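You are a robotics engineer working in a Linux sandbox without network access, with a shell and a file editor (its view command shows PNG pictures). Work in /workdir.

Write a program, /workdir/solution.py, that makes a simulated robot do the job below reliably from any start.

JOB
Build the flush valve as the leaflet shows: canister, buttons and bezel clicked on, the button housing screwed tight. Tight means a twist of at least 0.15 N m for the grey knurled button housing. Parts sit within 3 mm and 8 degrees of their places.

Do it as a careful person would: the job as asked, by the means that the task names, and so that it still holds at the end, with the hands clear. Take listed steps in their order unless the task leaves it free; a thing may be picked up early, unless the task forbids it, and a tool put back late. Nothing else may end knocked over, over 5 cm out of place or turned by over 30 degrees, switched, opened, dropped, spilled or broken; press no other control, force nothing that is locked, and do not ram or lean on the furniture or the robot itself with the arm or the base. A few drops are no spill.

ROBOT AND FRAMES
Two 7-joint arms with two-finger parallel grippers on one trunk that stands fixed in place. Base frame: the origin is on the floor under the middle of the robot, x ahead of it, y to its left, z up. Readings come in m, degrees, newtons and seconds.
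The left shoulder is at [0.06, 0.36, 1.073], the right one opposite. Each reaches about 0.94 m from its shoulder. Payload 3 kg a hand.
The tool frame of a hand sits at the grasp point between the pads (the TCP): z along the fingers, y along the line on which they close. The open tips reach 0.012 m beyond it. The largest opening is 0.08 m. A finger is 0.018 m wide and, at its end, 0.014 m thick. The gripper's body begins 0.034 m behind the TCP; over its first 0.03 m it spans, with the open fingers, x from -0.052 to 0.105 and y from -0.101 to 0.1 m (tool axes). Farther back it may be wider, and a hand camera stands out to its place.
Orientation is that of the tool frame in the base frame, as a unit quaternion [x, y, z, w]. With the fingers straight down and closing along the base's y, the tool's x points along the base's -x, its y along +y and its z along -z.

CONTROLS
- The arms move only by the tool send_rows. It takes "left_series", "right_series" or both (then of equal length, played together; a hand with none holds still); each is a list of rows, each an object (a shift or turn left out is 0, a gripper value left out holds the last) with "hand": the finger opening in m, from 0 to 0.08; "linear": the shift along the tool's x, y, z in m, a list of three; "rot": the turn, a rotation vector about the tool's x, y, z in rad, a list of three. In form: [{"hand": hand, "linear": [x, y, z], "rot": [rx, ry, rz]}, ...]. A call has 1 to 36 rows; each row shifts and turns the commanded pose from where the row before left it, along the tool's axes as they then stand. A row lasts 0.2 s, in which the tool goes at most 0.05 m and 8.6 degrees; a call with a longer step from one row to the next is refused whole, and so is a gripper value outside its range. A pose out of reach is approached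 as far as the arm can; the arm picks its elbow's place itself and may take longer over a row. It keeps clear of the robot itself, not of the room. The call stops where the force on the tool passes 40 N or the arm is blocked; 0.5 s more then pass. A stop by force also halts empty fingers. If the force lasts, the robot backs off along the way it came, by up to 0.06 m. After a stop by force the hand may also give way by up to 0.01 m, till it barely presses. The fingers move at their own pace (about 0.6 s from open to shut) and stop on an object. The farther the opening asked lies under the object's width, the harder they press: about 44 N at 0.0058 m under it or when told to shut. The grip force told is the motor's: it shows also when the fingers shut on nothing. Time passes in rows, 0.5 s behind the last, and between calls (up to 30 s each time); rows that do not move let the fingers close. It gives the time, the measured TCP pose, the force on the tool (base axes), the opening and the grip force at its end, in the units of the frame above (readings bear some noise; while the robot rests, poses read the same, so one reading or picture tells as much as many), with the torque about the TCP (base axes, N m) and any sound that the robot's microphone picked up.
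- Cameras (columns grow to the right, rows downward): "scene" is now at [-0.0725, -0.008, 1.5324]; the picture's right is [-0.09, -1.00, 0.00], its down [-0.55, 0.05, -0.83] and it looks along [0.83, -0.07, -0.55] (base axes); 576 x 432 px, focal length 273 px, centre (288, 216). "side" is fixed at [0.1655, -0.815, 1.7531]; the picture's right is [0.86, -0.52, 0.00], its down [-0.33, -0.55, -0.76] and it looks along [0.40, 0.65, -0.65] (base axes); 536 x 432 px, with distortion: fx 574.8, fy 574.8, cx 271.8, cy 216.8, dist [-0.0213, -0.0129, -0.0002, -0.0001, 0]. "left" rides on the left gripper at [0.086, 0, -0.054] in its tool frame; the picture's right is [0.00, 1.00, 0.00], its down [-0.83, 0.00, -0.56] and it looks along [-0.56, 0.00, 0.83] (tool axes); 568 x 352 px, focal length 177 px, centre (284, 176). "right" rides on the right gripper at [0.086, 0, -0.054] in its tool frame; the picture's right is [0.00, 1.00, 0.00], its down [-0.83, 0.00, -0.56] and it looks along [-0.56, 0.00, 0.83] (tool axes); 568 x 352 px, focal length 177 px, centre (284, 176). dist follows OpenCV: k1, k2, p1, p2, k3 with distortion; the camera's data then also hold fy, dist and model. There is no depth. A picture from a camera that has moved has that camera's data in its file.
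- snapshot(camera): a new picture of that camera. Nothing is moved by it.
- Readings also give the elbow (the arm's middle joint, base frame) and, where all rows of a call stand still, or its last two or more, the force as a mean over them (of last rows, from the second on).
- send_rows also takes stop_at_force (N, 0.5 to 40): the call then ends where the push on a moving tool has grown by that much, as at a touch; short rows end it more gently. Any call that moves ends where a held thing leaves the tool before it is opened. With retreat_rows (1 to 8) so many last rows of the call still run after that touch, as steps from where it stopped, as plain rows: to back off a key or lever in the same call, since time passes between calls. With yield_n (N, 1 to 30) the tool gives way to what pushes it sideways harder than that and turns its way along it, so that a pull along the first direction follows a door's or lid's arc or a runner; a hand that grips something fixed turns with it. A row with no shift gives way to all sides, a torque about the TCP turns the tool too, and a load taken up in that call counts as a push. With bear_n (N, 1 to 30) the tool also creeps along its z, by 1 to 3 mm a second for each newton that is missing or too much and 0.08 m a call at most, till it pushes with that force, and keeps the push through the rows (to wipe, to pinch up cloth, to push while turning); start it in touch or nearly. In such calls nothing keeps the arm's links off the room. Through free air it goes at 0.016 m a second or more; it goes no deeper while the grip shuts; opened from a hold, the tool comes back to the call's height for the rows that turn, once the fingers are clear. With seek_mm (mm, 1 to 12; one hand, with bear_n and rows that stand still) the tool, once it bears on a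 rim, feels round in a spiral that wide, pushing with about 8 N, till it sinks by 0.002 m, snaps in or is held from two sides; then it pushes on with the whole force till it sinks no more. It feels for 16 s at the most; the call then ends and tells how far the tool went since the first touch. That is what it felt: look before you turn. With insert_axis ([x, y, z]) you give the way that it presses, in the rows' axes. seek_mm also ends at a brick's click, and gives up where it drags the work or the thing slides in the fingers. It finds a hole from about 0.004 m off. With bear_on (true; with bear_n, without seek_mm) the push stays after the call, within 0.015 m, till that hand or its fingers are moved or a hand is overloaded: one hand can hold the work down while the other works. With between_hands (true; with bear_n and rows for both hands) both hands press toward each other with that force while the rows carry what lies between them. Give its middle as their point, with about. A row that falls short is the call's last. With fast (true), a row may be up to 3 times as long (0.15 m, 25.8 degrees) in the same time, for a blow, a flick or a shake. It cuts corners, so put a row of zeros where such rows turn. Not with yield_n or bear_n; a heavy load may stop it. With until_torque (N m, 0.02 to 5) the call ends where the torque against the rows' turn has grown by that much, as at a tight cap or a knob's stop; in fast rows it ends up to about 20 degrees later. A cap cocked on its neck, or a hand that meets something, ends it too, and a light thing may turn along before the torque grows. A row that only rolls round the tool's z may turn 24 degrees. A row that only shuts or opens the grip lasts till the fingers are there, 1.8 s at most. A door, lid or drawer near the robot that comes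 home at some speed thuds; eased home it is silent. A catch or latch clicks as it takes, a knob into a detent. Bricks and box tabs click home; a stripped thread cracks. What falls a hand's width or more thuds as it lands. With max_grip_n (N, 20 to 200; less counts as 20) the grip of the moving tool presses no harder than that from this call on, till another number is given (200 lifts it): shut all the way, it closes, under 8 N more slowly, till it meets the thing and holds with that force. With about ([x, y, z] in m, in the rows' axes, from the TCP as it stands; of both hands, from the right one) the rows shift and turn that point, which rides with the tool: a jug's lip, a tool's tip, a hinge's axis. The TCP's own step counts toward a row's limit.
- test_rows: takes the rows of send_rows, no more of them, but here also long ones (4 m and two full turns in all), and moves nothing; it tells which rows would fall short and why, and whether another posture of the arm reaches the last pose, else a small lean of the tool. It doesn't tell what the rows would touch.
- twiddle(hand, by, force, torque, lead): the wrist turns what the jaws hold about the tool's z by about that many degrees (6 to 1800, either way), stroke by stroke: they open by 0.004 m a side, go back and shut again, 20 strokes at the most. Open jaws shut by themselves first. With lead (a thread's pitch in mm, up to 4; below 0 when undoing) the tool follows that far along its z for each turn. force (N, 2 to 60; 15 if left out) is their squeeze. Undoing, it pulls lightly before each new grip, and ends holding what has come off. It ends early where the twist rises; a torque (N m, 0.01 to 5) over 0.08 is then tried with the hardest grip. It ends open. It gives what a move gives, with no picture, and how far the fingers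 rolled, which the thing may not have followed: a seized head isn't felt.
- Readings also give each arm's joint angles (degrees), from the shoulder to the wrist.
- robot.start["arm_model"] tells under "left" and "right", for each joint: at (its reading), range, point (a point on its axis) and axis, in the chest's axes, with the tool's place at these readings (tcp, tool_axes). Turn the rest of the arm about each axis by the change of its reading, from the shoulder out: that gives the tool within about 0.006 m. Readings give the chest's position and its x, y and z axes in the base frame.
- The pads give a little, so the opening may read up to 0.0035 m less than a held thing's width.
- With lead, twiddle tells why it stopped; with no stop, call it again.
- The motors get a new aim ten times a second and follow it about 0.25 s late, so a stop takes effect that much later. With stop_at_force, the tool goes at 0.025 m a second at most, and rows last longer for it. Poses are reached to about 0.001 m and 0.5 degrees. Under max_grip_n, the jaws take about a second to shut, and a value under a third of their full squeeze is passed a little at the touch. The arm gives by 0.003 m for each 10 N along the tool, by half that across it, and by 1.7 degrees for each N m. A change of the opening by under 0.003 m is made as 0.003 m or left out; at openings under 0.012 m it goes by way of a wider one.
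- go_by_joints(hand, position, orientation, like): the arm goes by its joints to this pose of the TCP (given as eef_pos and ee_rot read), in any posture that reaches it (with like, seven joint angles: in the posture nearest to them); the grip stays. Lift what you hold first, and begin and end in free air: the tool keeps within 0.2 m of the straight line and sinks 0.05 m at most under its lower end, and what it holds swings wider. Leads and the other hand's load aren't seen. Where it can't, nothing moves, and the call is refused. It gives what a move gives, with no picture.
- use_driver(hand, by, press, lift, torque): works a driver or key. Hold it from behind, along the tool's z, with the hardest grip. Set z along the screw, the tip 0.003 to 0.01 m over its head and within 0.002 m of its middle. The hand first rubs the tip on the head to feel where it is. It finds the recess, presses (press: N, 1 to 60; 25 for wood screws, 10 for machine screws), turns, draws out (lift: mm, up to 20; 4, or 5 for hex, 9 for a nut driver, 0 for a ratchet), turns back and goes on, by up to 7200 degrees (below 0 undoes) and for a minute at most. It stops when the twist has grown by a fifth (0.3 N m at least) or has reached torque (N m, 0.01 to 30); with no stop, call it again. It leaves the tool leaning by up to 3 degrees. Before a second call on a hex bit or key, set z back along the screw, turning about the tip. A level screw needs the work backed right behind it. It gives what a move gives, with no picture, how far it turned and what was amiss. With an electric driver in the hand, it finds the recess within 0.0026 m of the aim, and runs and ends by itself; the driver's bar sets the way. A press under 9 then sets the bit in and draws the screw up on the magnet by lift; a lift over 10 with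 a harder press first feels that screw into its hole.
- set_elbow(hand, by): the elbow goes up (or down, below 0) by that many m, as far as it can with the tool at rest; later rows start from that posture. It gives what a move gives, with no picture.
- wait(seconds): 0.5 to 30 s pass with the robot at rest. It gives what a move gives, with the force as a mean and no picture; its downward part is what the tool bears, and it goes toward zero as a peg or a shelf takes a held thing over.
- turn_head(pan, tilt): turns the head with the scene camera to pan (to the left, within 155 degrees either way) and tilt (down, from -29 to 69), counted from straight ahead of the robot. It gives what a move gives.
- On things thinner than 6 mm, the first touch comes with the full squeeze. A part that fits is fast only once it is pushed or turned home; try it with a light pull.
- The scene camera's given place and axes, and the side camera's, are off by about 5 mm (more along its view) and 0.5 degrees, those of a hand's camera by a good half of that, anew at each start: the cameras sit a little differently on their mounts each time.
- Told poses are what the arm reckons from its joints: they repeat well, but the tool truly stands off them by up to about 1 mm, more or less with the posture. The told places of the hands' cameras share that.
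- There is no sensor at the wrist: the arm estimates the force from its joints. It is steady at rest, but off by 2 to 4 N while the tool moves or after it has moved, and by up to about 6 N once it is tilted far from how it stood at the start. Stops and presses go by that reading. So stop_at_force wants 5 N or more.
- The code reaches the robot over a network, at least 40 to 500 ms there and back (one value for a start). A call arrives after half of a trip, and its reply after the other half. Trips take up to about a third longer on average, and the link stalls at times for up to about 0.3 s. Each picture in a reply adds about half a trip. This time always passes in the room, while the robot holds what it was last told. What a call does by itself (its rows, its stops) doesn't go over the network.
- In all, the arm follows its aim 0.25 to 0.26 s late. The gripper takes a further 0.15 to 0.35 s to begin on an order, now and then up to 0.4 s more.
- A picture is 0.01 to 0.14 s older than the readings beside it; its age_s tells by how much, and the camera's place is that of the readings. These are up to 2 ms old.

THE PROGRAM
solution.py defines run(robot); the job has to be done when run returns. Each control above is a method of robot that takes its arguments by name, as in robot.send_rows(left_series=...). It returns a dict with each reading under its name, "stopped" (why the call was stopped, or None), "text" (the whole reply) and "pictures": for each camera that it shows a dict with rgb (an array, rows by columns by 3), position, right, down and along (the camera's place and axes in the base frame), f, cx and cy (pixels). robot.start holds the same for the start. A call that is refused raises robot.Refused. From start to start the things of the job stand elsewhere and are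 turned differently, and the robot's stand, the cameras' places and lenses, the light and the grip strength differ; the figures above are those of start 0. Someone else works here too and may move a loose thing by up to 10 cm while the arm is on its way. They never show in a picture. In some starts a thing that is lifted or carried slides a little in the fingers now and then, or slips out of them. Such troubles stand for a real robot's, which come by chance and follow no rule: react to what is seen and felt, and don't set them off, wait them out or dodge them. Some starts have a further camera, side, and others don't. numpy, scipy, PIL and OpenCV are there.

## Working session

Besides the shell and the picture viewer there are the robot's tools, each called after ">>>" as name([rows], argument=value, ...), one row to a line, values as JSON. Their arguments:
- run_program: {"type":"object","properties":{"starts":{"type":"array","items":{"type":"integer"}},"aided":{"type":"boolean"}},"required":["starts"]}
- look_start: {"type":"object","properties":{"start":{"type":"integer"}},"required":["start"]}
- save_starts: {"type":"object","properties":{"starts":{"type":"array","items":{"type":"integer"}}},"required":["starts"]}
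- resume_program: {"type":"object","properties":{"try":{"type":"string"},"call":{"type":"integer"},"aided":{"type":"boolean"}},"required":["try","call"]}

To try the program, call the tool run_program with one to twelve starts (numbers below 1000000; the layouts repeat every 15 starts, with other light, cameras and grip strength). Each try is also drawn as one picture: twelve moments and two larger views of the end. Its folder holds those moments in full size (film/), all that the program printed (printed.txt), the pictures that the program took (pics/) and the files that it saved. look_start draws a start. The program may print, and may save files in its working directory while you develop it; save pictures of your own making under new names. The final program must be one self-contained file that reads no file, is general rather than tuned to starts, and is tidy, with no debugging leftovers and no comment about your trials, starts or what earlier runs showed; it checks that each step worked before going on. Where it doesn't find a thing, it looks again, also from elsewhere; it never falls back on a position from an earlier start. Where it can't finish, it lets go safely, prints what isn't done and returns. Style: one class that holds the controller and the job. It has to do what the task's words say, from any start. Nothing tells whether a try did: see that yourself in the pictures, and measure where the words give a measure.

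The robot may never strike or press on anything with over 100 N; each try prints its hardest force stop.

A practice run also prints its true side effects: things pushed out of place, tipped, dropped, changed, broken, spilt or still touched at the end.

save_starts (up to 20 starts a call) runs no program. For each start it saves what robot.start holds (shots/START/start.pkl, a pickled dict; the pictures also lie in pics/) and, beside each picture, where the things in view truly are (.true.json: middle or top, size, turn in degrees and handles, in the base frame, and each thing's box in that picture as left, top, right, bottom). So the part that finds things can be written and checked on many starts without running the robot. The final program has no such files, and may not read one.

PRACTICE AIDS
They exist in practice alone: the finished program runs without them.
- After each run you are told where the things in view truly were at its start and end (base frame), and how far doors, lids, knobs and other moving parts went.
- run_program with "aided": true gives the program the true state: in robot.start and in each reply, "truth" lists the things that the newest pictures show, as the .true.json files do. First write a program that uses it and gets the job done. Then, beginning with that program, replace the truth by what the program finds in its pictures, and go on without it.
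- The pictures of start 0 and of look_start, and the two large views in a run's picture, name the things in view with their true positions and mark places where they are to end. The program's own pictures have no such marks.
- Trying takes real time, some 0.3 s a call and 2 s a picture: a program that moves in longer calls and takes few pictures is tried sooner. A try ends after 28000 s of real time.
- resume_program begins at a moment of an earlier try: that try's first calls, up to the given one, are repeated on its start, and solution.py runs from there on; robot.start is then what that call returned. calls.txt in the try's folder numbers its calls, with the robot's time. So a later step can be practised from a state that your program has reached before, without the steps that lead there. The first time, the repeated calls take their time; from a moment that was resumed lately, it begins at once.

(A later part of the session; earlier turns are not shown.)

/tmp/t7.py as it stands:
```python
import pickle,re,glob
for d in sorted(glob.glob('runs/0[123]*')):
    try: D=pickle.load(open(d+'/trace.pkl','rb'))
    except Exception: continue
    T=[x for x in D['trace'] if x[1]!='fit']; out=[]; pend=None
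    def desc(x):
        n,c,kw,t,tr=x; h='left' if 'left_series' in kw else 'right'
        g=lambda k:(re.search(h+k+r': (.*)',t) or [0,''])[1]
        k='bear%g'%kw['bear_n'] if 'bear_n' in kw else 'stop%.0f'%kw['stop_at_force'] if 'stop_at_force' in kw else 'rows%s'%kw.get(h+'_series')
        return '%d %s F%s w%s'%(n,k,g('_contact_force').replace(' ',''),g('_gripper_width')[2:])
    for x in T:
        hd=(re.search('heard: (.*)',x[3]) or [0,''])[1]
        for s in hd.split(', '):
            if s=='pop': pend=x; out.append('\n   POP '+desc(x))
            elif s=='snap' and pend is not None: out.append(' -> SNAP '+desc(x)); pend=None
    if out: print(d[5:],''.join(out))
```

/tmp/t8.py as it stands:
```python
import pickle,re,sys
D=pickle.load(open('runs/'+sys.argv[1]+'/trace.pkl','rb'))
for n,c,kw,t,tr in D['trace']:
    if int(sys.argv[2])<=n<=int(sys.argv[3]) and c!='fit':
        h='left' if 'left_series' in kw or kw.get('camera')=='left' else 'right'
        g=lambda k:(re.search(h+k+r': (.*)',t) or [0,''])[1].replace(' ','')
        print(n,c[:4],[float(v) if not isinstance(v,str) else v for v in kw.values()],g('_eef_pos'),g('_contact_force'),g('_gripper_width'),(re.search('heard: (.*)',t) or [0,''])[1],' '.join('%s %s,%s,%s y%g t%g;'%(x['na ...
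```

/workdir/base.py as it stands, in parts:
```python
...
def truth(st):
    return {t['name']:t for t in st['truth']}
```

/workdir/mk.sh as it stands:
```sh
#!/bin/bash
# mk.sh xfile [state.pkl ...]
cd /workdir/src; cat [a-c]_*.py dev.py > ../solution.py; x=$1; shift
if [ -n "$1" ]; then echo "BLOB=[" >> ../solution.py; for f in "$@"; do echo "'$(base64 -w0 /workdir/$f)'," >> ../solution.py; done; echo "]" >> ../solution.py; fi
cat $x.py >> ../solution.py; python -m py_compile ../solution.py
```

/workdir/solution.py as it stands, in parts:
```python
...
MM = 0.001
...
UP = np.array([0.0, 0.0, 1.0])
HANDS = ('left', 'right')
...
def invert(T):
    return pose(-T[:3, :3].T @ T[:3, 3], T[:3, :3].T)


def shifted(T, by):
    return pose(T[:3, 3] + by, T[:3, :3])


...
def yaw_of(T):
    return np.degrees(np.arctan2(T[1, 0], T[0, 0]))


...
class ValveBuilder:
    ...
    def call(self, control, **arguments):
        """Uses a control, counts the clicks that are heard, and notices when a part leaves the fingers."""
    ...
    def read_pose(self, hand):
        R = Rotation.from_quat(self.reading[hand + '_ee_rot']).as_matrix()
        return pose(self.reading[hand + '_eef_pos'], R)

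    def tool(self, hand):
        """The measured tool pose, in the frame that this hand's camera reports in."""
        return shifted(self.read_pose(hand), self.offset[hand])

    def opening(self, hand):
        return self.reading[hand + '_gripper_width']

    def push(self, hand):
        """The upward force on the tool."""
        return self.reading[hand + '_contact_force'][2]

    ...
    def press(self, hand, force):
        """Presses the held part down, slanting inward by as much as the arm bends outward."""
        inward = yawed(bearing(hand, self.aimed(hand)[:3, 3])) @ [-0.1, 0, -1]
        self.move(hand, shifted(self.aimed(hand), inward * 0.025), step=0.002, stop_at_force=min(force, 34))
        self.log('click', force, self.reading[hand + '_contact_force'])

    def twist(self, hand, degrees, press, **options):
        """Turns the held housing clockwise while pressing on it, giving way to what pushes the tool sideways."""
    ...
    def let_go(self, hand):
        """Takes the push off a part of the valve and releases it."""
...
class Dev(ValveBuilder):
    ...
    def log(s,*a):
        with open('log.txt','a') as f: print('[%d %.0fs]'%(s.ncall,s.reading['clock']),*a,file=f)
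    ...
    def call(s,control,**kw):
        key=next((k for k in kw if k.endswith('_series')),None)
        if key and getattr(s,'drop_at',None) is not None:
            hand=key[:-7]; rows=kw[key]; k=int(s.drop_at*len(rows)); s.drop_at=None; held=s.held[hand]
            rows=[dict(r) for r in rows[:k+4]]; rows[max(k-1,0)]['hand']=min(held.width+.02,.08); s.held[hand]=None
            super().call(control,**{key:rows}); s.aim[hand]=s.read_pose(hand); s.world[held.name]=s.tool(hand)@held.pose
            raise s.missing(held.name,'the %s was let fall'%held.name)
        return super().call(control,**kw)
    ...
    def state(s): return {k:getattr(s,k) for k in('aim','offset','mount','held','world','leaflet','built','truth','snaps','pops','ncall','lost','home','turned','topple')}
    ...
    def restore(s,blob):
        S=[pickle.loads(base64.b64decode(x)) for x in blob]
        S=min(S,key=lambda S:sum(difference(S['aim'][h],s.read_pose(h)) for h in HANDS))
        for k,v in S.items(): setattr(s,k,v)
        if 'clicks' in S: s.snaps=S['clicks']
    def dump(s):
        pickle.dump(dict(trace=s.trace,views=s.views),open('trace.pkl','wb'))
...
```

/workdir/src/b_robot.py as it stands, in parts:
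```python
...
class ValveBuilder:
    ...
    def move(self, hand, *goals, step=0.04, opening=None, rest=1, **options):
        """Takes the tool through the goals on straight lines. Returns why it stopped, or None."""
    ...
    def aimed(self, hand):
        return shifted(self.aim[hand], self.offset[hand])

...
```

```bash
cd /workdir && python /tmp/t7.py | cut -c1-190 | tail -90; python /tmp/t8.py 033_start174 483 512 canister bezel housing seat brace| cut -c1-260
```

```text
011_start13 
   POP 255 bear10 F[-1.5,-1.5,7.8] w0475 -> SNAP 263 rows3 F[-3.2,-1.6,0.6] w0645
017_start105 
   POP 251 bear8 F[0.6,-2.1,7.3] w0474 -> SNAP 254 rows3 F[0.0,-0.5,-0.8] w0605
   POP 270 bear8 F[1.7,-0.3,8.2] w0474 -> SNAP 273 rows3 F[0.2,-0.8,-0.6] w0603
   POP 438 stop18 F[-0.3,0.9,3.3] w0545
017_start111 
   POP 243 bear8 F[0.7,0.9,7.5] w0473 -> SNAP 247 rows3 F[0.9,1.6,-1.5] w0602
   POP 261 bear8 F[1.9,-0.2,8.7] w0473 -> SNAP 264 rows3 F[0.4,2.4,-0.6] w0605
017_start114 
   POP 260 bear8 F[1.6,-0.1,8.6] w0474 -> SNAP 264 rows3 F[1.8,0.6,-0.4] w0604
   POP 280 bear8 F[1.7,1.3,8.5] w0474 -> SNAP 282 rows3 F[0.0,0.0,0.3] w0604
   POP 310 rows3 F[2.9,-1.0,5.1] w0472 -> SNAP 312 rows3 F[1.5,0.8,1.2] w0602
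017_start118 
   POP 229 bear8 F[0.6,0.0,6.9] w0473 -> SNAP 232 rows3 F[0.8,0.1,-0.8] w0602
   POP 246 bear8 F[-1.2,1.3,9.0] w0473 -> SNAP 249 rows3 F[0.0,0.7,-0.1] w0602
019_start120 
   POP 265 bear8 F[-0.8,-1.1,7.4] w0474 -> SNAP 269 rows3 F[0.8,-1.0,0.7] w0604
019_start122 
   POP 271 bear8 F[1.0,-2.1,7.8] w0474 -> SNAP 275 rows3 F[1.8,-0.8,-2.9] w0603
019_start123 
   POP 247 bear8 F[0.1,1.9,7.8] w0475 -> SNAP 249 rows3 F[0.3,1.5,-0.2] w0603
019_start124 
   POP 310 stop10 F[-1.4,0.7,5.5] w0473 -> SNAP 315 rows3 F[-0.2,-1.3,0.1] w0602
   POP 329 bear8 F[-2.2,0.7,8.0] w0473 -> SNAP 333 rows3 F[0.5,-0.8,0.4] w0602
019_start126 
   POP 305 bear8 F[0.6,-0.7,7.8] w0473 -> SNAP 308 rows3 F[0.9,0.9,-0.9] w0603
019_start127 
   POP 293 bear8 F[-4.6,0.3,8.3] w0471 -> SNAP 297 rows3 F[-1.7,-2.7,0.5] w0601
019_start129 
   POP 264 bear8 F[-0.3,-0.8,7.5] w0475 -> SNAP 266 rows3 F[-0.2,-0.6,0.0] w0605
   POP 282 bear8 F[0.4,-0.5,9.1] w0473 -> SNAP 285 rows3 F[0.4,-1.6,1.2] w0605
022_start141 
   POP 314 bear8 F[0.7,2.7,7.6] w0475 -> SNAP 317 rows3 F[1.9,0.6,-1.3] w0605
   POP 635 stop14 F[-1.7,-0.5,-0.7] w0227 -> SNAP 636 stop21 F[-1.8,-0.3,-0.3] w0227
022_start142 
   POP 484 stop18 F[1.6,1.1,1.5] w0546 -> SNAP 485 stop25 F[2.1,-0.3,3.3] w0546
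022_start145 
   POP 281 bear8 F[-0.4,1.6,7.7] w0477 -> SNAP 319 bear28 F[-0.7,1.5,26.6] w0474
022_start147 
   POP 497 stop18 F[2.4,-0.6,3.8] w0536
022_start148 
   POP 262 bear8 F[-0.1,0.9,7.1] w0473 -> SNAP 265 rows3 F[-1.4,1.8,-1.3] w0603
023_start148 
   POP 262 bear8 F[-0.1,0.2,7.6] w0473 -> SNAP 265 rows3 F[-0.7,0.9,-0.6] w0603
   POP 280 bear8 F[-0.4,0.3,8.2] w0473 -> SNAP 283 rows3 F[-0.2,0.3,-1.1] w0603
026_start148 
   POP 262 bear8 F[-0.1,0.2,7.6] w0473 -> SNAP 265 rows3 F[-0.7,0.9,-0.6] w0603
   POP 282 bear8 F[0.3,-1.4,7.8] w0473 -> SNAP 285 rows3 F[-0.7,1.4,-0.4] w0603
029_start148 
   POP 262 bear8 F[-0.1,0.9,7.1] w0473 -> SNAP 265 rows3 F[-0.7,0.3,-1.0] w0603
030_start149 
   POP 294 bear8 F[-0.8,0.6,7.7] w0473 -> SNAP 296 rows3 F[1.2,1.2,1.1] w0602
030_start150 
   POP 329 bear8 F[0.3,0.0,7.9] w0473 -> SNAP 333 rows3 F[0.4,-0.3,-0.5] w0603
030_start152 
   POP 284 bear8 F[1.7,-0.7,8.0] w0473 -> SNAP 287 rows3 F[0.5,-2.1,0.2] w0603
030_start153 
   POP 334 bear8 F[1.0,-1.7,7.9] w0473 -> SNAP 337 rows3 F[0.9,-1.4,0.1] w0603
030_start154 
   POP 264 bear8 F[-0.7,0.9,7.1] w0474 -> SNAP 268 rows3 F[-0.4,-0.3,1.2] w0603
030_start155 
   POP 277 bear8 F[0.1,0.4,7.9] w0475 -> SNAP 281 rows3 F[1.2,-0.1,-0.1] w0605
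030_start156 
   POP 263 bear8 F[0.1,0.2,6.5] w0473 -> SNAP 285 rows3 F[0.9,0.6,0.1] w0603
033_start160 
   POP 286 bear8 F[-1.2,0.4,6.9] w0473 -> SNAP 289 rows3 F[-1.4,-0.1,0.7] w0605
033_start164 
   POP 287 bear8 F[1.3,0.2,7.7] w0472 -> SNAP 289 rows3 F[0.3,0.6,0.9] w0605
   POP 433 stop11 F[-0.3,1.0,0.6] w0155 -> SNAP 434 rows3 F[-0.2,3.1,-0.6] w0155
033_start168 
   POP 244 bear8 F[0.3,-0.6,6.7] w0468 -> SNAP 247 rows3 F[-0.2,1.0,-0.7] w0601
033_start169 
   POP 274 bear8 F[2.1,1.8,8.5] w0476 -> SNAP 277 rows3 F[1.2,2.4,0.6] w0605
033_start170 
   POP 322 bear8 F[0.1,0.1,8.4] w0475 -> SNAP 326 rows3 F[-0.5,-0.6,-1.0] w0605
033_start172 
   POP 326 bear8 F[0.4,2.5,7.6] w0473 -> SNAP 330 rows3 F[0.2,0.8,-0.7] w0602
033_start174 
   POP 280 bear8 F[-0.7,0.0,8.2] w0473 -> SNAP 283 rows3 F[-0.3,0.8,-0.3] w0602
   POP 489 stop18 F[-0.2,-0.8,3.6] w0527
033_start175 
   POP 335 bear8 F[0.2,0.0,7.9] w0473 -> SNAP 339 rows3 F[-0.1,0.1,-0.7] w0604
   POP 502 stop18 F[-0.7,0.4,1.3] w0538
483 snap ['right']     valsea 718,-10,740 y-126 t0; orabra 711,-22,861 y56 t0; blucan 726,2,776 y-129 t0; grehou 726,2,871 y-122 t0; chrbez 726,2,947 y-122 t0;
484 send [5.0] [0.7277,0.0025,0.9608] [-0.8,0.3,-1.3] 0.0527  valsea 718,-10,740 y-126 t0; orabra 711,-22,861 y56 t0; blucan 726,2,776 y-129 t0; grehou 726,2,871 y-122 t0; chrbez 727,2,936 y-124 t0;
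485 send [7.0] [0.7276,0.0013,0.9612] [0.3,0.4,-0.9] 0.0527  valsea 718,-10,740 y-126 t0; orabra 711,-22,861 y56 t0; blucan 726,2,776 y-129 t0; grehou 726,2,871 y-122 t0; chrbez 727,1,936 y-125 t0;
486 send [6.0] [0.7278,0.0018,0.9612] [1.3,-0.7,-1.5] 0.0527  valsea 718,-10,740 y-126 t0; orabra 711,-22,861 y56 t0; blucan 726,2,776 y-129 t0; grehou 726,2,871 y-122 t0; chrbez 727,2,937 y-125 t0;
487 send [8.0, 9.0] [0.728,0.0016,0.9518] [0.4,0.2,-0.7] 0.0527  valsea 718,-10,740 y-126 t0; orabra 711,-22,861 y56 t0; blucan 726,2,776 y-129 t0; grehou 726,2,871 y-122 t0; chrbez 727,2,927 y-125 t0;
488 send [13.0, 9.0] [0.7281,0.0019,0.9206] [-1.1,-1.4,5.9] 0.0527  valsea 718,-10,740 y-126 t0; orabra 711,-22,861 y56 t0; blucan 726,2,776 y-129 t0; grehou 727,2,871 y-122 t0; chrbez 727,2,896 y-124 t0;
489 send [14.0, 18.0] [0.7283,0.0019,0.9208] [-0.2,-0.8,3.6] 0.0527 snap, pop valsea 718,-10,740 y-126 t0; orabra 711,-22,862 y56 t0; blucan 727,2,777 y-129 t0; grehou 727,2,872 y-122 t0; chrbez 727,2,896 y-124 t0;
490 send [3.0] [0.7282,0.0019,0.9208] [0.8,-0.6,-0.5] 0.066  valsea 718,-10,740 y-126 t0; orabra 711,-22,862 y56 t0; blucan 727,2,777 y-129 t0; grehou 727,2,872 y-122 t0; chrbez 727,2,897 y-125 t0;
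491 send [5.0] [0.728,0.002,0.9589] [0.1,0.0,-2.4] 0.066  valsea 718,-10,740 y-126 t0; orabra 711,-22,862 y56 t0; blucan 727,2,777 y-129 t0; grehou 727,2,872 y-122 t0; chrbez 727,2,897 y-125 t0;
492 send [16.0] [0.5429,-0.4203,0.9955] [0.9,-1.2,-0.6] 0.066  valsea 718,-10,740 y-126 t0; orabra 711,-22,862 y56 t0; blucan 727,2,777 y-129 t0; grehou 727,2,872 y-122 t0; chrbez 727,2,897 y-125 t0;
493 send [19.0] [0.6916,0.027,0.9816] [-0.6,-0.6,-0.3] 0.032  valsea 718,-10,740 y-126 t0; orabra 711,-22,862 y56 t0; blucan 727,2,777 y-129 t0; grehou 727,2,872 y-122 t0; chrbez 727,2,897 y-125 t0;
494 snap ['left']     valsea 718,-10,740 y-126 t0; orabra 711,-22,862 y56 t0; blucan 727,2,777 y-129 t0; grehou 727,2,872 y-122 t0; chrbez 727,2,897 y-125 t0;
495 send [4.0] [0.7522,-0.0164,0.9818] [-1.6,0.8,0.2] 0.032  valsea 718,-10,740 y-126 t0; orabra 711,-22,862 y56 t0; blucan 727,2,777 y-129 t0; grehou 727,2,872 y-122 t0; chrbez 727,2,897 y-125 t0;
496 snap ['left']     valsea 718,-10,740 y-126 t0; orabra 711,-22,862 y56 t0; blucan 727,2,777 y-129 t0; grehou 727,2,872 y-122 t0; chrbez 727,2,897 y-125 t0;
497 send [3.0] [0.7277,0.0018,0.9724] [-1.6,0.5,0.0] 0.032  valsea 718,-10,740 y-126 t0; orabra 711,-22,862 y56 t0; blucan 727,2,777 y-129 t0; grehou 727,2,872 y-122 t0; chrbez 727,2,897 y-125 t0;
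498 snap ['left']     valsea 718,-10,740 y-126 t0; orabra 711,-22,862 y56 t0; blucan 727,2,777 y-129 t0; grehou 727,2,872 y-122 t0; chrbez 727,2,897 y-125 t0;
499 send [6.0] [0.7271,0.0033,0.9524] [-1.5,-0.9,1.0] 0.032  valsea 718,-10,740 y-126 t0; orabra 711,-22,862 y56 t0; blucan 727,2,777 y-129 t0; grehou 727,2,872 y-122 t0; chrbez 727,2,897 y-125 t0;
500 send [6.0] [0.7271,0.002,0.9514] [-0.7,-0.8,-0.4] 0.032  valsea 718,-10,740 y-126 t0; orabra 711,-22,862 y56 t0; blucan 727,2,777 y-129 t0; grehou 727,2,872 y-122 t0; chrbez 727,2,897 y-125 t0;
501 send [7.0] [0.7275,0.0022,0.9527] [-1.7,-0.1,-1.4] 0.032  valsea 718,-10,740 y-126 t0; orabra 711,-22,862 y56 t0; blucan 727,2,777 y-129 t0; grehou 727,2,872 y-122 t0; chrbez 727,2,897 y-125 t0;
502 send [9.0, 6.0] [0.7274,0.0023,0.9421] [-1.0,-1.1,0.5] 0.032  valsea 718,-10,740 y-126 t0; orabra 711,-22,862 y55 t0; blucan 727,2,777 y-129 t0; grehou 727,2,872 y-122 t0; chrbez 727,2,896 y-125 t0;
503 send [14.0, 28.0] [0.7277,0.003,0.9406] [-0.3,-1.0,2.8] 0.032  valsea 718,-10,740 y-126 t0; orabra 711,-22,861 y55 t0; blucan 727,2,776 y-129 t0; grehou 727,2,871 y-122 t0; chrbez 727,2,895 y-125 t0;
504 send [5.0] [0.7273,0.0025,0.9715] [0.3,-0.3,-1.0] 0.032  valsea 718,-10,740 y-126 t0; orabra 711,-22,861 y55 t0; blucan 727,2,776 y-129 t0; grehou 727,2,871 y-122 t0; chrbez 727,2,895 y-125 t0;
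505 send [4.0] [0.6897,0.0278,0.9817] [-1.3,-0.2,-0.1] 0.032  valsea 718,-10,740 y-126 t0; orabra 711,-22,861 y55 t0; blucan 727,2,776 y-129 t0; grehou 727,2,871 y-122 t0; chrbez 727,2,895 y-125 t0;
506 snap ['left']     valsea 718,-10,740 y-126 t0; orabra 711,-22,861 y55 t0; blucan 727,2,776 y-129 t0; grehou 727,2,871 y-122 t0; chrbez 727,2,895 y-125 t0;
507 send [4.0] [0.7523,-0.0151,0.9832] [-3.4,0.0,-0.1] 0.032  valsea 718,-10,740 y-126 t0; orabra 711,-22,861 y55 t0; blucan 727,2,776 y-129 t0; grehou 727,2,871 y-122 t0; chrbez 727,2,895 y-125 t0;
508 snap ['left']     valsea 718,-10,740 y-126 t0; orabra 711,-22,861 y55 t0; blucan 727,2,776 y-129 t0; grehou 727,2,871 y-122 t0; chrbez 727,2,895 y-125 t0;
509 send [3.0] [0.7276,0.0026,0.9721] [0.2,-0.2,-2.9] 0.032  valsea 718,-10,740 y-126 t0; orabra 711,-22,861 y55 t0; blucan 727,2,776 y-129 t0; grehou 727,2,871 y-122 t0; chrbez 727,2,895 y-125 t0;
510 snap ['left']     valsea 718,-10,740 y-126 t0; orabra 711,-22,861 y55 t0; blucan 727,2,776 y-129 t0; grehou 727,2,871 y-122 t0; chrbez 727,2,895 y-125 t0;
511 send [7.0] [0.7278,0.0025,0.9516] [-2.5,-0.6,0.2] 0.032  valsea 718,-10,740 y-126 t0; orabra 711,-22,861 y55 t0; blucan 727,2,776 y-129 t0; grehou 727,2,871 y-122 t0; chrbez 727,2,895 y-125 t0;
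512 send [8.0, 6.0] [0.7284,0.002,0.9406] [-2.8,-0.5,4.4] 0.032  valsea 718,-10,740 y-126 t0; orabra 711,-22,861 y55 t0; blucan 727,2,776 y-129 t0; grehou 727,2,871 y-122 t0; chrbez 727,2,895 y-125 t0;
```

```bash
cd /workdir && cat > src/x8.py <<'EOF'
def run(robot):
    b=Dev(robot); hand='right'
    try:
        b.restore(BLOB); b.snaps,b.pops=4,1
        b.aim={h:b.read_pose(h) for h in HANDS}
        b.call('snapshot',camera=hand)
        b.world.pop('bezel',None)
        b.held[hand]=SimpleNamespace(name='bezel',pose=invert(b.tool(hand))@b.truth['bezel'],width=b.opening(hand)+.001)
        def show(tag,h=None):
            h=h or hand
            b.log(tag,b.read_pose(h)[:3,3]*1000,b.reading[h+'_contact_force'],b.reading[h+'_moment'],'%d-%d'%(b.snaps,b.pops),'|',*['%s %s %.0f'%(n[:3],np.round(b.truth[n][:3,3]*1000),yaw_of(b.truth[n])) for n in('seat','canister','brace','bezel')])
        def bear(f,n=8,rows=None,h=None,**kw):
            h=h or hand
            b.call('send_rows',**{h+'_series':rows or [{}]*n},bear_n=f,**kw)
            b.aim[h]=shifted(b.read_pose(h),-UP*b.push(h)*.55*MM); show('bear %g'%f,h)
        net=lambda:b.snaps-b.pops
        show('start')
        exec(EXP)
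        print('done',b.reading['clock'],b.snaps,b.pops)
    except Exception:
        b.log(traceback.format_exc()); print(traceback.format_exc()[-100:])
    b.dump()
EOF
cat > exp.sh <<'EOF'
#!/bin/bash
# exp.sh xfile state.pkl  < experiment text
cd /workdir; t=$(cat); ./mk.sh "$@"; { echo; echo "EXP='''"; echo "$t"; echo "'''"; } >> solution.py; python -m py_compile solution.py
EOF
chmod +x exp.sh; ./exp.sh x8 runs/033_start174/state_465.pkl <<'EOF'
b.press(hand,18); show('press')
if net()<4: bear(10); 
if net()<4: bear(20,10)
if net()<4: bear(28,10)
if net()<4: bear(30,15)
if net()<4: b.twist(hand,2,28); show('twist')
if net()<4: b.twist(hand,-4,28); show('twist')
if net()<4: b.twist(hand,2,28); show('twist')
b.built.append('bezel'); b.let_go(hand); show('let go')
EOF
```

```text
(no output)
```

>>> resume_program(try="033_start174", call=488, aided=true)

```text
start 174: the program ran to its end; ended at 869 s after 4 calls; force stops 0; side effects: none; picture: runs/034_start174/film.png
truly, at the start (base frame, m): valve seat middle [0.757, -0.013, 0.782], turned -127.0 degrees; red seal washer middle [0.84, -0.189, 0.761], turned -57.0 degrees; black piston tube middle [0.84, 0.133, 0.792], turned -67.0 degrees; yellow float middle [0.75, 0.149, 0.756], turned -76.0 degrees; steel weight ring middle [0.654, 0.12, 0.745], turned -124.0 degrees; white overflow pipe middle [0.915, -0.307, 0.81], turned -57.0 degrees; orange pipe brace middle [0.688, 0.266, 0.745], turned -55.0 degrees; blue push rod middle [0.869, -0.235, 0.763], turned -57.0 degrees; green push rod middle [0.891, -0.269, 0.763], turned -57.0 degrees; blue valve canister middle [0.813, 0.276, 0.796], turned -104.0 degrees; grey knurled button housing middle [0.571, 0.259, 0.76],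 turned -79.0 degrees; large flush button middle [0.627, -0.104, 0.749], turned -65.0 degrees; small flush button middle [0.724, -0.154, 0.749], turned -85.0 degrees; chrome button bezel middle [0.633, -0.206, 0.756], turned -111.0 degrees; valve parts board middle [0.877, -0.248, 0.755], turned -57.0 degrees
truly, at the end (base frame, m): valve seat middle [0.718, -0.01, 0.782], turned -126.0 degrees; red seal washer middle [0.727, 0.002, 0.779], turned -34.0 degrees; black piston tube middle [0.727, 0.002, 0.834], turned -84.0 degrees; yellow float middle [0.727, 0.002, 0.802], turned -122.0 degrees; steel weight ring middle [0.726, 0.002, 0.823], turned -131.0 degrees; white overflow pipe middle [0.693, -0.045, 0.825], turned -24.0 degrees; orange pipe brace middle [0.712, -0.023, 0.866], turned 56.0 degrees; blue push rod middle [0.733, 0.009, 0.91], turned -39.0 degrees; green push rod middle [0.72, -0.01, 0.91], turned -43.0 degrees; blue valve canister middle [0.728, 0.001, 0.832], turned -129.0 degrees; grey knurled button housing middle [0.728, 0.001, 0.891], turned -122.0 degrees; large flush button middle [0.733, 0.009, 0.925], turned -57.0 degrees; small flush button middle [0.72, -0.01, 0.925], turned -117.0 degrees; chrome button bezel middle [0.728, 0.001, 0.912], turned -124.0 degrees; leaflet middle [1.036, 0.126, 0.873], turned -101.0 degrees; valve parts board middle [0.878, -0.248, 0.755], turned -57.0 degrees
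done 868.9 5 1
```

```bash
cd /workdir; cat runs/034_start174/log.txt | cut -c1-250
```

```text
[466 864s] note moved bezel [ 94. 208. 156.] yaw -13
[466 864s] start [727.8   2.2 920.8] [-1.1, -1.4, 5.9] [0.06, 0.05, -0.09] 4-1 | sea [727.   2. 740.] -126 can [726.   2. 776.] -129 bra [711. -22. 861.] 56 bez [727.   2. 896.] -124
[467 866s]   >> stopped in row 8 (right hand): the force on the tool changed by as muc {'heard': 'snap'}
[467 866s] click 18 [0.8, -1.5, 1.6]
[467 866s] press [728.8   1.8 919.8] [0.8, -1.5, 1.6] [0.0, 0.13, -0.07] 5-1 | sea [727.   2. 740.] -126 can [728.   1. 776.] -129 bra [712. -23. 861.] 56 bez [728.   2. 895.] -124
[469 869s] let go [728.4   2.1 958.9] [-0.2, -0.6, -1.1] [0.16, 0.06, -0.05] 5-1 | sea [727.   2. 740.] -126 can [728.   1. 776.] -129 bra [712. -23. 861.] 56 bez [728.   1. 895.] -124
```

```bash
cd /workdir && ./exp.sh x8 runs/033_start174/state_465.pkl <<'EOF'
b.press(hand,21); show('press')
if net()<4: bear(10); 
if net()<4: bear(20,10)
if net()<4: bear(28,10)
if net()<4: bear(30,15)
if net()<4: b.twist(hand,2,28); show('twist')
if net()<4: b.twist(hand,-4,28); show('twist')
if net()<4: b.twist(hand,2,28); show('twist')
b.built.append('bezel'); b.let_go(hand); show('let go')
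EOF
```

```text
(no output)
```

>>> resume_program(try="033_start174", call=488, aided=true)

```text
start 174: the program ran to its end; ended at 869 s after 4 calls; force stops 0; side effects: none; picture: runs/035_start174/film.png
truly, at the start (base frame, m): valve seat middle [0.757, -0.013, 0.782], turned -127.0 degrees; red seal washer middle [0.84, -0.189, 0.761], turned -57.0 degrees; black piston tube middle [0.84, 0.133, 0.792], turned -67.0 degrees; yellow float middle [0.75, 0.149, 0.756], turned -76.0 degrees; steel weight ring middle [0.654, 0.12, 0.745], turned -124.0 degrees; white overflow pipe middle [0.915, -0.307, 0.81], turned -57.0 degrees; orange pipe brace middle [0.688, 0.266, 0.745], turned -55.0 degrees; blue push rod middle [0.869, -0.235, 0.763], turned -57.0 degrees; green push rod middle [0.891, -0.269, 0.763], turned -57.0 degrees; blue valve canister middle [0.813, 0.276, 0.796], turned -104.0 degrees; grey knurled button housing middle [0.571, 0.259, 0.76], turned -79.0 degrees; large flush button middle [0.627, -0.104, 0.749], turned -65.0 degrees; small flush button middle [0.724, -0.154, 0.749], turned -85.0 degrees; chrome button bezel middle [0.633, -0.206, 0.756], turned -111.0 degrees; valve parts board middle [0.877, -0.248, 0.755], turned -57.0 degrees
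truly, at the end (base frame, m): valve seat middle [0.718, -0.01, 0.782], turned -126.0 degrees; white overflow pipe middle [0.693, -0.045, 0.824], turned -24.0 degrees; orange pipe brace middle [0.711, -0.022, 0.866], turned 56.0 degrees; blue valve canister middle [0.727, 0.002, 0.832], turned -129.0 degrees; grey knurled button housing middle [0.727, 0.002, 0.891], turned -122.0 degrees; large flush button middle [0.732, 0.01, 0.925], turned -59.0 degrees; small flush button middle [0.72, -0.009, 0.925], turned -116.0 degrees; chrome button bezel middle [0.727, 0.002, 0.912], turned -124.0 degrees; leaflet middle [1.036, 0.126, 0.873], turned -101.0 degrees; valve parts board middle [0.878, -0.248, 0.755], turned -57.0 degrees
done 869.2 5 1
```

```bash
cd /workdir; cat $(ls -d runs/* | tail -1)/log.txt | cut -c1-250
```

```text
[466 864s] note moved bezel [ 94. 208. 156.] yaw -13
[466 864s] start [727.8   2.2 920.8] [-1.1, -1.4, 5.9] [0.06, 0.05, -0.09] 4-1 | sea [727.   2. 740.] -126 can [726.   2. 776.] -129 bra [711. -22. 861.] 56 bez [727.   2. 896.] -124
[467 866s]   >> stopped in row 10 (right hand): the force on the tool changed by as mu {'heard': 'snap'}
[467 866s] click 21 [-1.0, -0.6, 2.3]
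[467 866s] press [727.8   1.9 919.5] [-1.0, -0.6, 2.3] [0.03, 0.11, -0.06] 5-1 | sea [727.   2. 740.] -126 can [727.   2. 776.] -129 bra [711. -22. 861.] 56 bez [727.   2. 895.] -124
[469 869s] let go [728.3   1.9 958.5] [-0.2, -1.2, -1.0] [0.09, -0.04, -0.03] 5-1 | sea [727.   2. 740.] -126 can [727.   2. 776.] -129 bra [711. -22. 861.] 56 bez [727.   2. 895.] -124
```

```bash
cd /workdir && sed -i "s/        b.call('snapshot',camera=hand)/        b.truth.update(true_poses(robot.start.get('truth')))/" src/x8.py && ./exp.sh x8 runs/033_start174/state_465.pkl <<'EOF'
b.press(hand,18); show('press')
if net()<4: bear(10); 
if net()<4: bear(20,10)
if net()<4: bear(28,10)
if net()<4: bear(30,15)
if net()<4: b.twist(hand,2,28); show('twist')
if net()<4: b.twist(hand,-4,28); show('twist')
if net()<4: b.twist(hand,2,28); show('twist')
b.built.append('bezel'); b.let_go(hand); show('let go')
EOF
```

```text
(no output)
```

>>> resume_program(try="033_start174", call=488, aided=true)

```text
start 174: the program ran to its end; ended at 886 s after 12 calls; force stops 0; side effects: none; picture: runs/036_start174/film.png
truly, at the start (base frame, m): valve seat middle [0.757, -0.013, 0.782], turned -127.0 degrees; red seal washer middle [0.84, -0.189, 0.761], turned -57.0 degrees; black piston tube middle [0.84, 0.133, 0.792], turned -67.0 degrees; yellow float middle [0.75, 0.149, 0.756], turned -76.0 degrees; steel weight ring middle [0.654, 0.12, 0.745], turned -124.0 degrees; white overflow pipe middle [0.915, -0.307, 0.81], turned -57.0 degrees; orange pipe brace middle [0.688, 0.266, 0.745], turned -55.0 degrees; blue push rod middle [0.869, -0.235, 0.763], turned -57.0 degrees; green push rod middle [0.891, -0.269, 0.763], turned -57.0 degrees; blue valve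 canister middle [0.813, 0.276, 0.796], turned -104.0 degrees; grey knurled button housing middle [0.571, 0.259, 0.76], turned -79.0 degrees; large flush button middle [0.627, -0.104, 0.749], turned -65.0 degrees; small flush button middle [0.724, -0.154, 0.749], turned -85.0 degrees; chrome button bezel middle [0.633, -0.206, 0.756], turned -111.0 degrees; valve parts board middle [0.877, -0.248, 0.755], turned -57.0 degrees
truly, at the end (base frame, m): valve seat middle [0.719, -0.009, 0.782], turned -126.0 degrees; white overflow pipe middle [0.694, -0.044, 0.825], turned -25.0 degrees; orange pipe brace middle [0.712, -0.023, 0.866], turned 56.0 degrees; blue valve canister middle [0.728, 0.002, 0.832], turned -128.0 degrees; grey knurled button housing middle [0.728, 0.002, 0.891], turned -121.0 degrees; large flush button middle [0.733, 0.009, 0.925], turned -56.0 degrees; small flush button middle [0.721, -0.009, 0.925], turned -116.0 degrees; chrome button bezel middle [0.728, 0.002, 0.912], turned -124.0 degrees; leaflet middle [1.036, 0.126, 0.873], turned -101.0 degrees; valve parts board middle [0.878, -0.248, 0.755], turned -57.0 degrees
done 886.3 5 2
```

```bash
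cd /workdir; cat $(ls -d runs/* | tail -1)/log.txt | cut -c1-250; grep -n "^48[7-9]\|^ *48[7-9]" runs/033_start174/calls.txt | cut -c1-600
```

```text
[465 864s] start [727.8   2.2 920.8] [-1.1, -1.4, 5.9] [0.06, 0.05, -0.09] 4-1 | sea [727.   2. 740.] -126 can [726.   2. 776.] -129 bra [711. -22. 861.] 56 bez [727.   2. 896.] -124
[466 866s]   >> stopped in row 9 (right hand): the force on the tool changed by as muc {'heard': 'snap, pop'}
[466 866s] click 18 [-0.2, -0.8, 3.6]
[466 866s] press [728.    2.2 921. ] [-0.2, -0.8, 3.6] [-0.01, 0.14, -0.13] 5-2 | sea [727.   2. 740.] -126 can [727.   2. 777.] -129 bra [711. -22. 862.] 56 bez [727.   2. 896.] -124
[467 868s] bear 10 [728.8   2.4 920.7] [-0.7, -0.8, 10.0] [-0.12, 0.34, -0.12] 5-2 | sea [727.   2. 740.] -126 can [727.   2. 777.] -129 bra [712. -22. 862.] 56 bez [728.   2. 896.] -124
[468 871s] bear 20 [728.5   2.4 919.6] [-5.0, -2.5, 19.2] [-0.03, 0.21, -0.09] 5-2 | sea [727.   2. 740.] -126 can [727.   2. 776.] -129 bra [712. -22. 861.] 56 bez [728.   2. 895.] -124
[469 873s] bear 28 [729.3   3.2 919.7] [-7.1, -4.1, 29.0] [0.0, 0.18, -0.1] 5-2 | sea [727.   2. 740.] -126 can [728.   3. 776.] -129 bra [713. -21. 861.] 56 bez [729.   3. 895.] -124
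[470 877s] bear 30 [729.8   3.4 919.6] [-6.8, -3.8, 29.4] [0.04, 0.11, -0.11] 5-2 | sea [728.   3. 740.] -126 can [729.   3. 776.] -129 bra [713. -21. 861.] 56 bez [729.   3. 895.] -124
[471 878s] twist 2 [-0.5 -0.1 -0.1] roll 19 turned 733 [-4.7, -0.7, 27.6] [-0.15, -0.03, -0.06]
[471 878s] twist [729.3   3.3 919.5] [-4.7, -0.7, 27.6] [-0.15, -0.03, -0.06] 5-2 | sea [728.   3. 740.] -126 can [728.   3. 776.] -130 bra [712. -21. 861.] 55 bez [729.   3. 895.] -126
[472 880s] twist -4 [ 0.5 -0.5  0. ] roll 15 turned 729 [-3.1, -3.1, 28.1] [0.03, 0.06, -0.15]
[472 880s] twist [729.8   2.8 919.5] [-3.1, -3.1, 28.1] [0.03, 0.06, -0.15] 5-2 | sea [728.   3. 740.] -126 can [729.   2. 776.] -128 bra [714. -22. 861.] 57 bez [729.   3. 895.] -122
[473 881s] twist 2 [0. 0. 0.] roll 16 turned 731 [-1.7, -3.6, 27.2] [0.09, 0.05, -0.01]
[473 881s] twist [729.8   2.8 919.5] [-1.7, -3.6, 27.2] [0.09, 0.05, -0.01] 5-2 | sea [728.   3. 740.] -126 can [729.   2. 776.] -128 bra [714. -22. 861.] 57 bez [729.   3. 895.] -124
[477 886s] let go [728.3   1.1 958.3] [1.4, -0.6, -1.2] [0.06, 0.12, -0.08] 5-2 | sea [728.   3. 740.] -126 can [728.   2. 776.] -128 bra [712. -23. 861.] 56 bez [728.   2. 895.] -124
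487:487 860.5 s send_rows
488:488 863.7 s send_rows
489:489 866.0 s send_rows
```

```bash
cd /workdir && cat runs/0*/log.txt | grep -o "'heard': '[^']*'" | sort | uniq -c; ./exp.sh x8 runs/033_start174/state_465.pkl <<'EOF'
b.press(hand,18); show('press')
bear(20,10); bear(25,8)
T=b.tool(hand); b.aim[hand]=shifted(b.read_pose(hand),-UP*b.push(hand)*.55*MM); b.move(hand,T,rest=2); show('relax')
for k in range(8):
    b.move(hand,shifted(b.aimed(hand),UP*.0007),rest=3); show('lift')
b.move(hand,shifted(b.aimed(hand),-UP*.012),step=.002,stop_at_force=7); show('down')
bear(15,8); bear(25,8)
b.built.append('bezel'); b.let_go(hand); show('let go')
EOF
```

```text
     43 'heard': 'pop'
    189 'heard': 'snap'
      7 'heard': 'snap, pop'
      4 'heard': 'thud'
      1 'heard': 'thud, thud'
```

>>> resume_program(try="033_start174", call=488, aided=true)

```text
start 174: the program ran to its end; ended at 894 s after 19 calls; force stops 0; side effects: none; picture: runs/037_start174/film.png
truly, at the start (base frame, m): valve seat middle [0.757, -0.013, 0.782], turned -127.0 degrees; red seal washer middle [0.84, -0.189, 0.761], turned -57.0 degrees; black piston tube middle [0.84, 0.133, 0.792], turned -67.0 degrees; yellow float middle [0.75, 0.149, 0.756], turned -76.0 degrees; steel weight ring middle [0.654, 0.12, 0.745], turned -124.0 degrees; white overflow pipe middle [0.915, -0.307, 0.81], turned -57.0 degrees; orange pipe brace middle [0.688, 0.266, 0.745], turned -55.0 degrees; blue push rod middle [0.869, -0.235, 0.763], turned -57.0 degrees; green push rod middle [0.891, -0.269, 0.763], turned -57.0 degrees; blue valve canister middle [0.813, 0.276, 0.796], turned -104.0 degrees; grey knurled button housing middle [0.571, 0.259, 0.76], turned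 -79.0 degrees; large flush button middle [0.627, -0.104, 0.749], turned -65.0 degrees; small flush button middle [0.724, -0.154, 0.749], turned -85.0 degrees; chrome button bezel middle [0.633, -0.206, 0.756], turned -111.0 degrees; valve parts board middle [0.877, -0.248, 0.755], turned -57.0 degrees
truly, at the end (base frame, m): valve seat middle [0.718, -0.01, 0.782], turned -126.0 degrees; white overflow pipe middle [0.693, -0.045, 0.824], turned -25.0 degrees; orange pipe brace middle [0.711, -0.022, 0.866], turned 56.0 degrees; blue valve canister middle [0.727, 0.002, 0.832], turned -129.0 degrees; grey knurled button housing middle [0.727, 0.002, 0.891], turned -122.0 degrees; large flush button middle [0.732, 0.01, 0.925], turned -57.0 degrees; small flush button middle [0.72, -0.009, 0.925], turned -116.0 degrees; chrome button bezel middle [0.727, 0.002, 0.912], turned -124.0 degrees; leaflet middle [1.036, 0.126, 0.873], turned -101.0 degrees; valve parts board middle [0.878, -0.248, 0.755], turned -57.0 degrees
done 894.2 5 2
```

```bash
cd /workdir; cat $(ls -d runs/* | tail -1)/log.txt | cut -c1-250
```

```text
[465 864s] start [727.8   2.2 920.8] [-1.1, -1.4, 5.9] [0.06, 0.05, -0.09] 4-1 | sea [727.   2. 740.] -126 can [726.   2. 776.] -129 bra [711. -22. 861.] 56 bez [727.   2. 896.] -124
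[466 866s]   >> stopped in row 9 (right hand): the force on the tool changed by as muc {'heard': 'snap, pop'}
[466 866s] click 18 [-0.2, -0.8, 3.6]
[466 866s] press [728.    2.2 921. ] [-0.2, -0.8, 3.6] [-0.01, 0.14, -0.13] 5-2 | sea [727.   2. 740.] -126 can [727.   2. 777.] -129 bra [711. -22. 862.] 56 bez [727.   2. 896.] -124
[467 868s] bear 20 [729.3   2.4 920.4] [-1.6, -1.5, 20.4] [-0.05, 0.33, -0.15] 5-2 | sea [727.   2. 740.] -126 can [728.   2. 777.] -129 bra [712. -22. 862.] 56 bez [728.   2. 896.] -124
[468 871s] bear 25 [729.3   2.9 919.7] [-5.5, -3.4, 24.0] [0.01, 0.08, -0.1] 5-2 | sea [727.   2. 740.] -126 can [728.   2. 776.] -129 bra [712. -22. 861.] 56 bez [728.   3. 895.] -124
[469 872s] relax [729.5   2.3 919.5] [0.1, -0.8, 4.5] [0.15, -0.27, -0.13] 5-2 | sea [727.   2. 740.] -126 can [728.   2. 776.] -129 bra [713. -22. 861.] 56 bez [729.   2. 895.] -124
[470 873s] lift [729.5   2.3 919.5] [0.0, -0.8, 4.9] [0.13, -0.27, -0.14] 5-2 | sea [727.   2. 740.] -126 can [728.   2. 776.] -129 bra [713. -22. 861.] 56 bez [729.   2. 895.] -124
[471 875s] lift [729.3   2.3 919.4] [0.2, -0.8, 3.7] [0.15, -0.32, -0.12] 5-2 | sea [727.   2. 740.] -126 can [728.   2. 776.] -129 bra [712. -22. 861.] 56 bez [728.   2. 895.] -124
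[472 876s] lift [729.3   2.3 919.4] [0.6, -0.9, 2.3] [0.16, -0.35, -0.13] 5-2 | sea [727.   2. 740.] -126 can [728.   2. 776.] -129 bra [712. -22. 861.] 56 bez [728.   2. 895.] -124
[473 877s] lift [729.2   2.3 919.4] [0.6, -0.9, 2.3] [0.15, -0.34, -0.13] 5-2 | sea [727.   2. 740.] -126 can [728.   2. 776.] -129 bra [712. -22. 861.] 56 bez [728.   2. 895.] -124
[474 879s] lift [728.8   1.7 919.8] [-0.4, -0.8, -0.3] [0.2, -0.26, -0.14] 5-2 | sea [727.   2. 740.] -126 can [727.   2. 776.] -129 bra [712. -23. 861.] 56 bez [728.   2. 895.] -124
[475 880s] lift [728.8   1.8 919.9] [-0.8, -1.0, -2.7] [0.15, -0.12, -0.15] 5-2 | sea [727.   2. 740.] -126 can [727.   2. 776.] -129 bra [712. -22. 861.] 56 bez [728.   2. 895.] -124
[476 882s] lift [728.8   1.8 920.1] [-0.8, -1.0, -2.7] [0.13, -0.11, -0.15] 5-2 | sea [727.   2. 740.] -126 can [727.   1. 776.] -129 bra [712. -23. 861.] 56 bez [728.   2. 895.] -124
[477 883s] lift [728.7   2.4 921.3] [0.6, -0.6, -2.6] [0.12, -0.23, -0.1] 5-2 | sea [727.   2. 740.] -126 can [727.   2. 777.] -129 bra [712. -22. 862.] 56 bez [728.   2. 896.] -124
[478 884s]   >> stopped in row 5 (right hand): the force on the tool changed by as muc 
[478 884s] down [729.    2.3 921.1] [0.1, -0.6, -0.1] [0.11, -0.19, -0.04] 5-2 | sea [727.   2. 740.] -126 can [727.   2. 777.] -129 bra [712. -22. 862.] 56 bez [728.   2. 896.] -124
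[479 887s] bear 15 [729.3   2.4 920.4] [-1.6, -1.4, 15.3] [-0.01, 0.1, -0.05] 5-2 | sea [727.   2. 740.] -126 can [728.   2. 777.] -129 bra [712. -22. 862.] 56 bez [728.   2. 896.] -124
[480 889s] bear 25 [728.8   2.6 919.7] [-4.8, -2.9, 23.9] [-0.02, 0.12, -0.04] 5-2 | sea [727.   2. 740.] -126 can [728.   2. 776.] -129 bra [712. -22. 861.] 56 bez [728.   3. 895.] -124
[484 894s] let go [728.7   2.2 959. ] [0.0, -0.4, -1.4] [0.1, 0.0, -0.07] 5-2 | sea [727.   2. 740.] -126 can [727.   2. 776.] -129 bra [711. -22. 861.] 56 bez [727.   2. 895.] -124
```

```bash
cd /workdir && ./exp.sh x8 runs/033_start174/state_465.pkl <<'EOF'
b.press(hand,18); show('press')
bear(25,10); bear(4,10)
R=b.tool(hand)[:3,:3]
for r in (0.001,0.002,0.003):
    if net()>=4: break
    pts=[np.zeros(3)]+[r*np.array([np.cos(a),np.sin(a),0]) for a in np.radians(np.arange(0,361,30))]+[np.zeros(3)]
    rows=[{'linear':((q-p)@R).tolist()} for p,q in zip(pts,pts[1:])]
    for k in range(0,len(rows),4):
        bear(4,rows=rows[k:k+4]+[{}])
b.built.append('bezel'); b.let_go(hand); show('let go')
EOF
```

```text
(no output)
```

>>> resume_program(try="033_start174", call=488, aided=true)

```text
start 174: the program ran to its end; ended at 893 s after 18 calls; force stops 0; side effects: none; picture: runs/038_start174/film.png
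truly, at the start (base frame, m): valve seat middle [0.757, -0.013, 0.782], turned -127.0 degrees; red seal washer middle [0.84, -0.189, 0.761], turned -57.0 degrees; black piston tube middle [0.84, 0.133, 0.792], turned -67.0 degrees; yellow float middle [0.75, 0.149, 0.756], turned -76.0 degrees; steel weight ring middle [0.654, 0.12, 0.745], turned -124.0 degrees; white overflow pipe middle [0.915, -0.307, 0.81], turned -57.0 degrees; orange pipe brace middle [0.688, 0.266, 0.745], turned -55.0 degrees; blue push rod middle [0.869, -0.235, 0.763], turned -57.0 degrees; green push rod middle [0.891, -0.269, 0.763], turned -57.0 degrees; blue valve canister middle [0.813, 0.276, 0.796], turned -104.0 degrees; grey knurled button housing middle [0.571, 0.259, 0.76], turned -79.0 degrees; large flush button middle [0.627, -0.104, 0.749], turned -65.0 degrees; small flush button middle [0.724, -0.154, 0.749], turned -85.0 degrees; chrome button bezel middle [0.633, -0.206, 0.756], turned -111.0 degrees; valve parts board middle [0.877, -0.248, 0.755], turned -57.0 degrees
truly, at the end (base frame, m): valve seat middle [0.718, -0.01, 0.782], turned -126.0 degrees; white overflow pipe middle [0.693, -0.045, 0.825], turned -25.0 degrees; orange pipe brace middle [0.711, -0.022, 0.867], turned 56.0 degrees; blue valve canister middle [0.727, 0.002, 0.833], turned -128.0 degrees; grey knurled button housing middle [0.727, 0.002, 0.892], turned -121.0 degrees; large flush button middle [0.732, 0.01, 0.927], turned -59.0 degrees; small flush button middle [0.72, -0.009, 0.926], turned -114.0 degrees; chrome button bezel middle [0.727, 0.002, 0.913], turned -124.0 degrees; leaflet middle [1.036, 0.126, 0.873], turned -101.0 degrees; valve parts board middle [0.878, -0.248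, 0.755], turned -57.0 degrees
done 892.9 5 2
```

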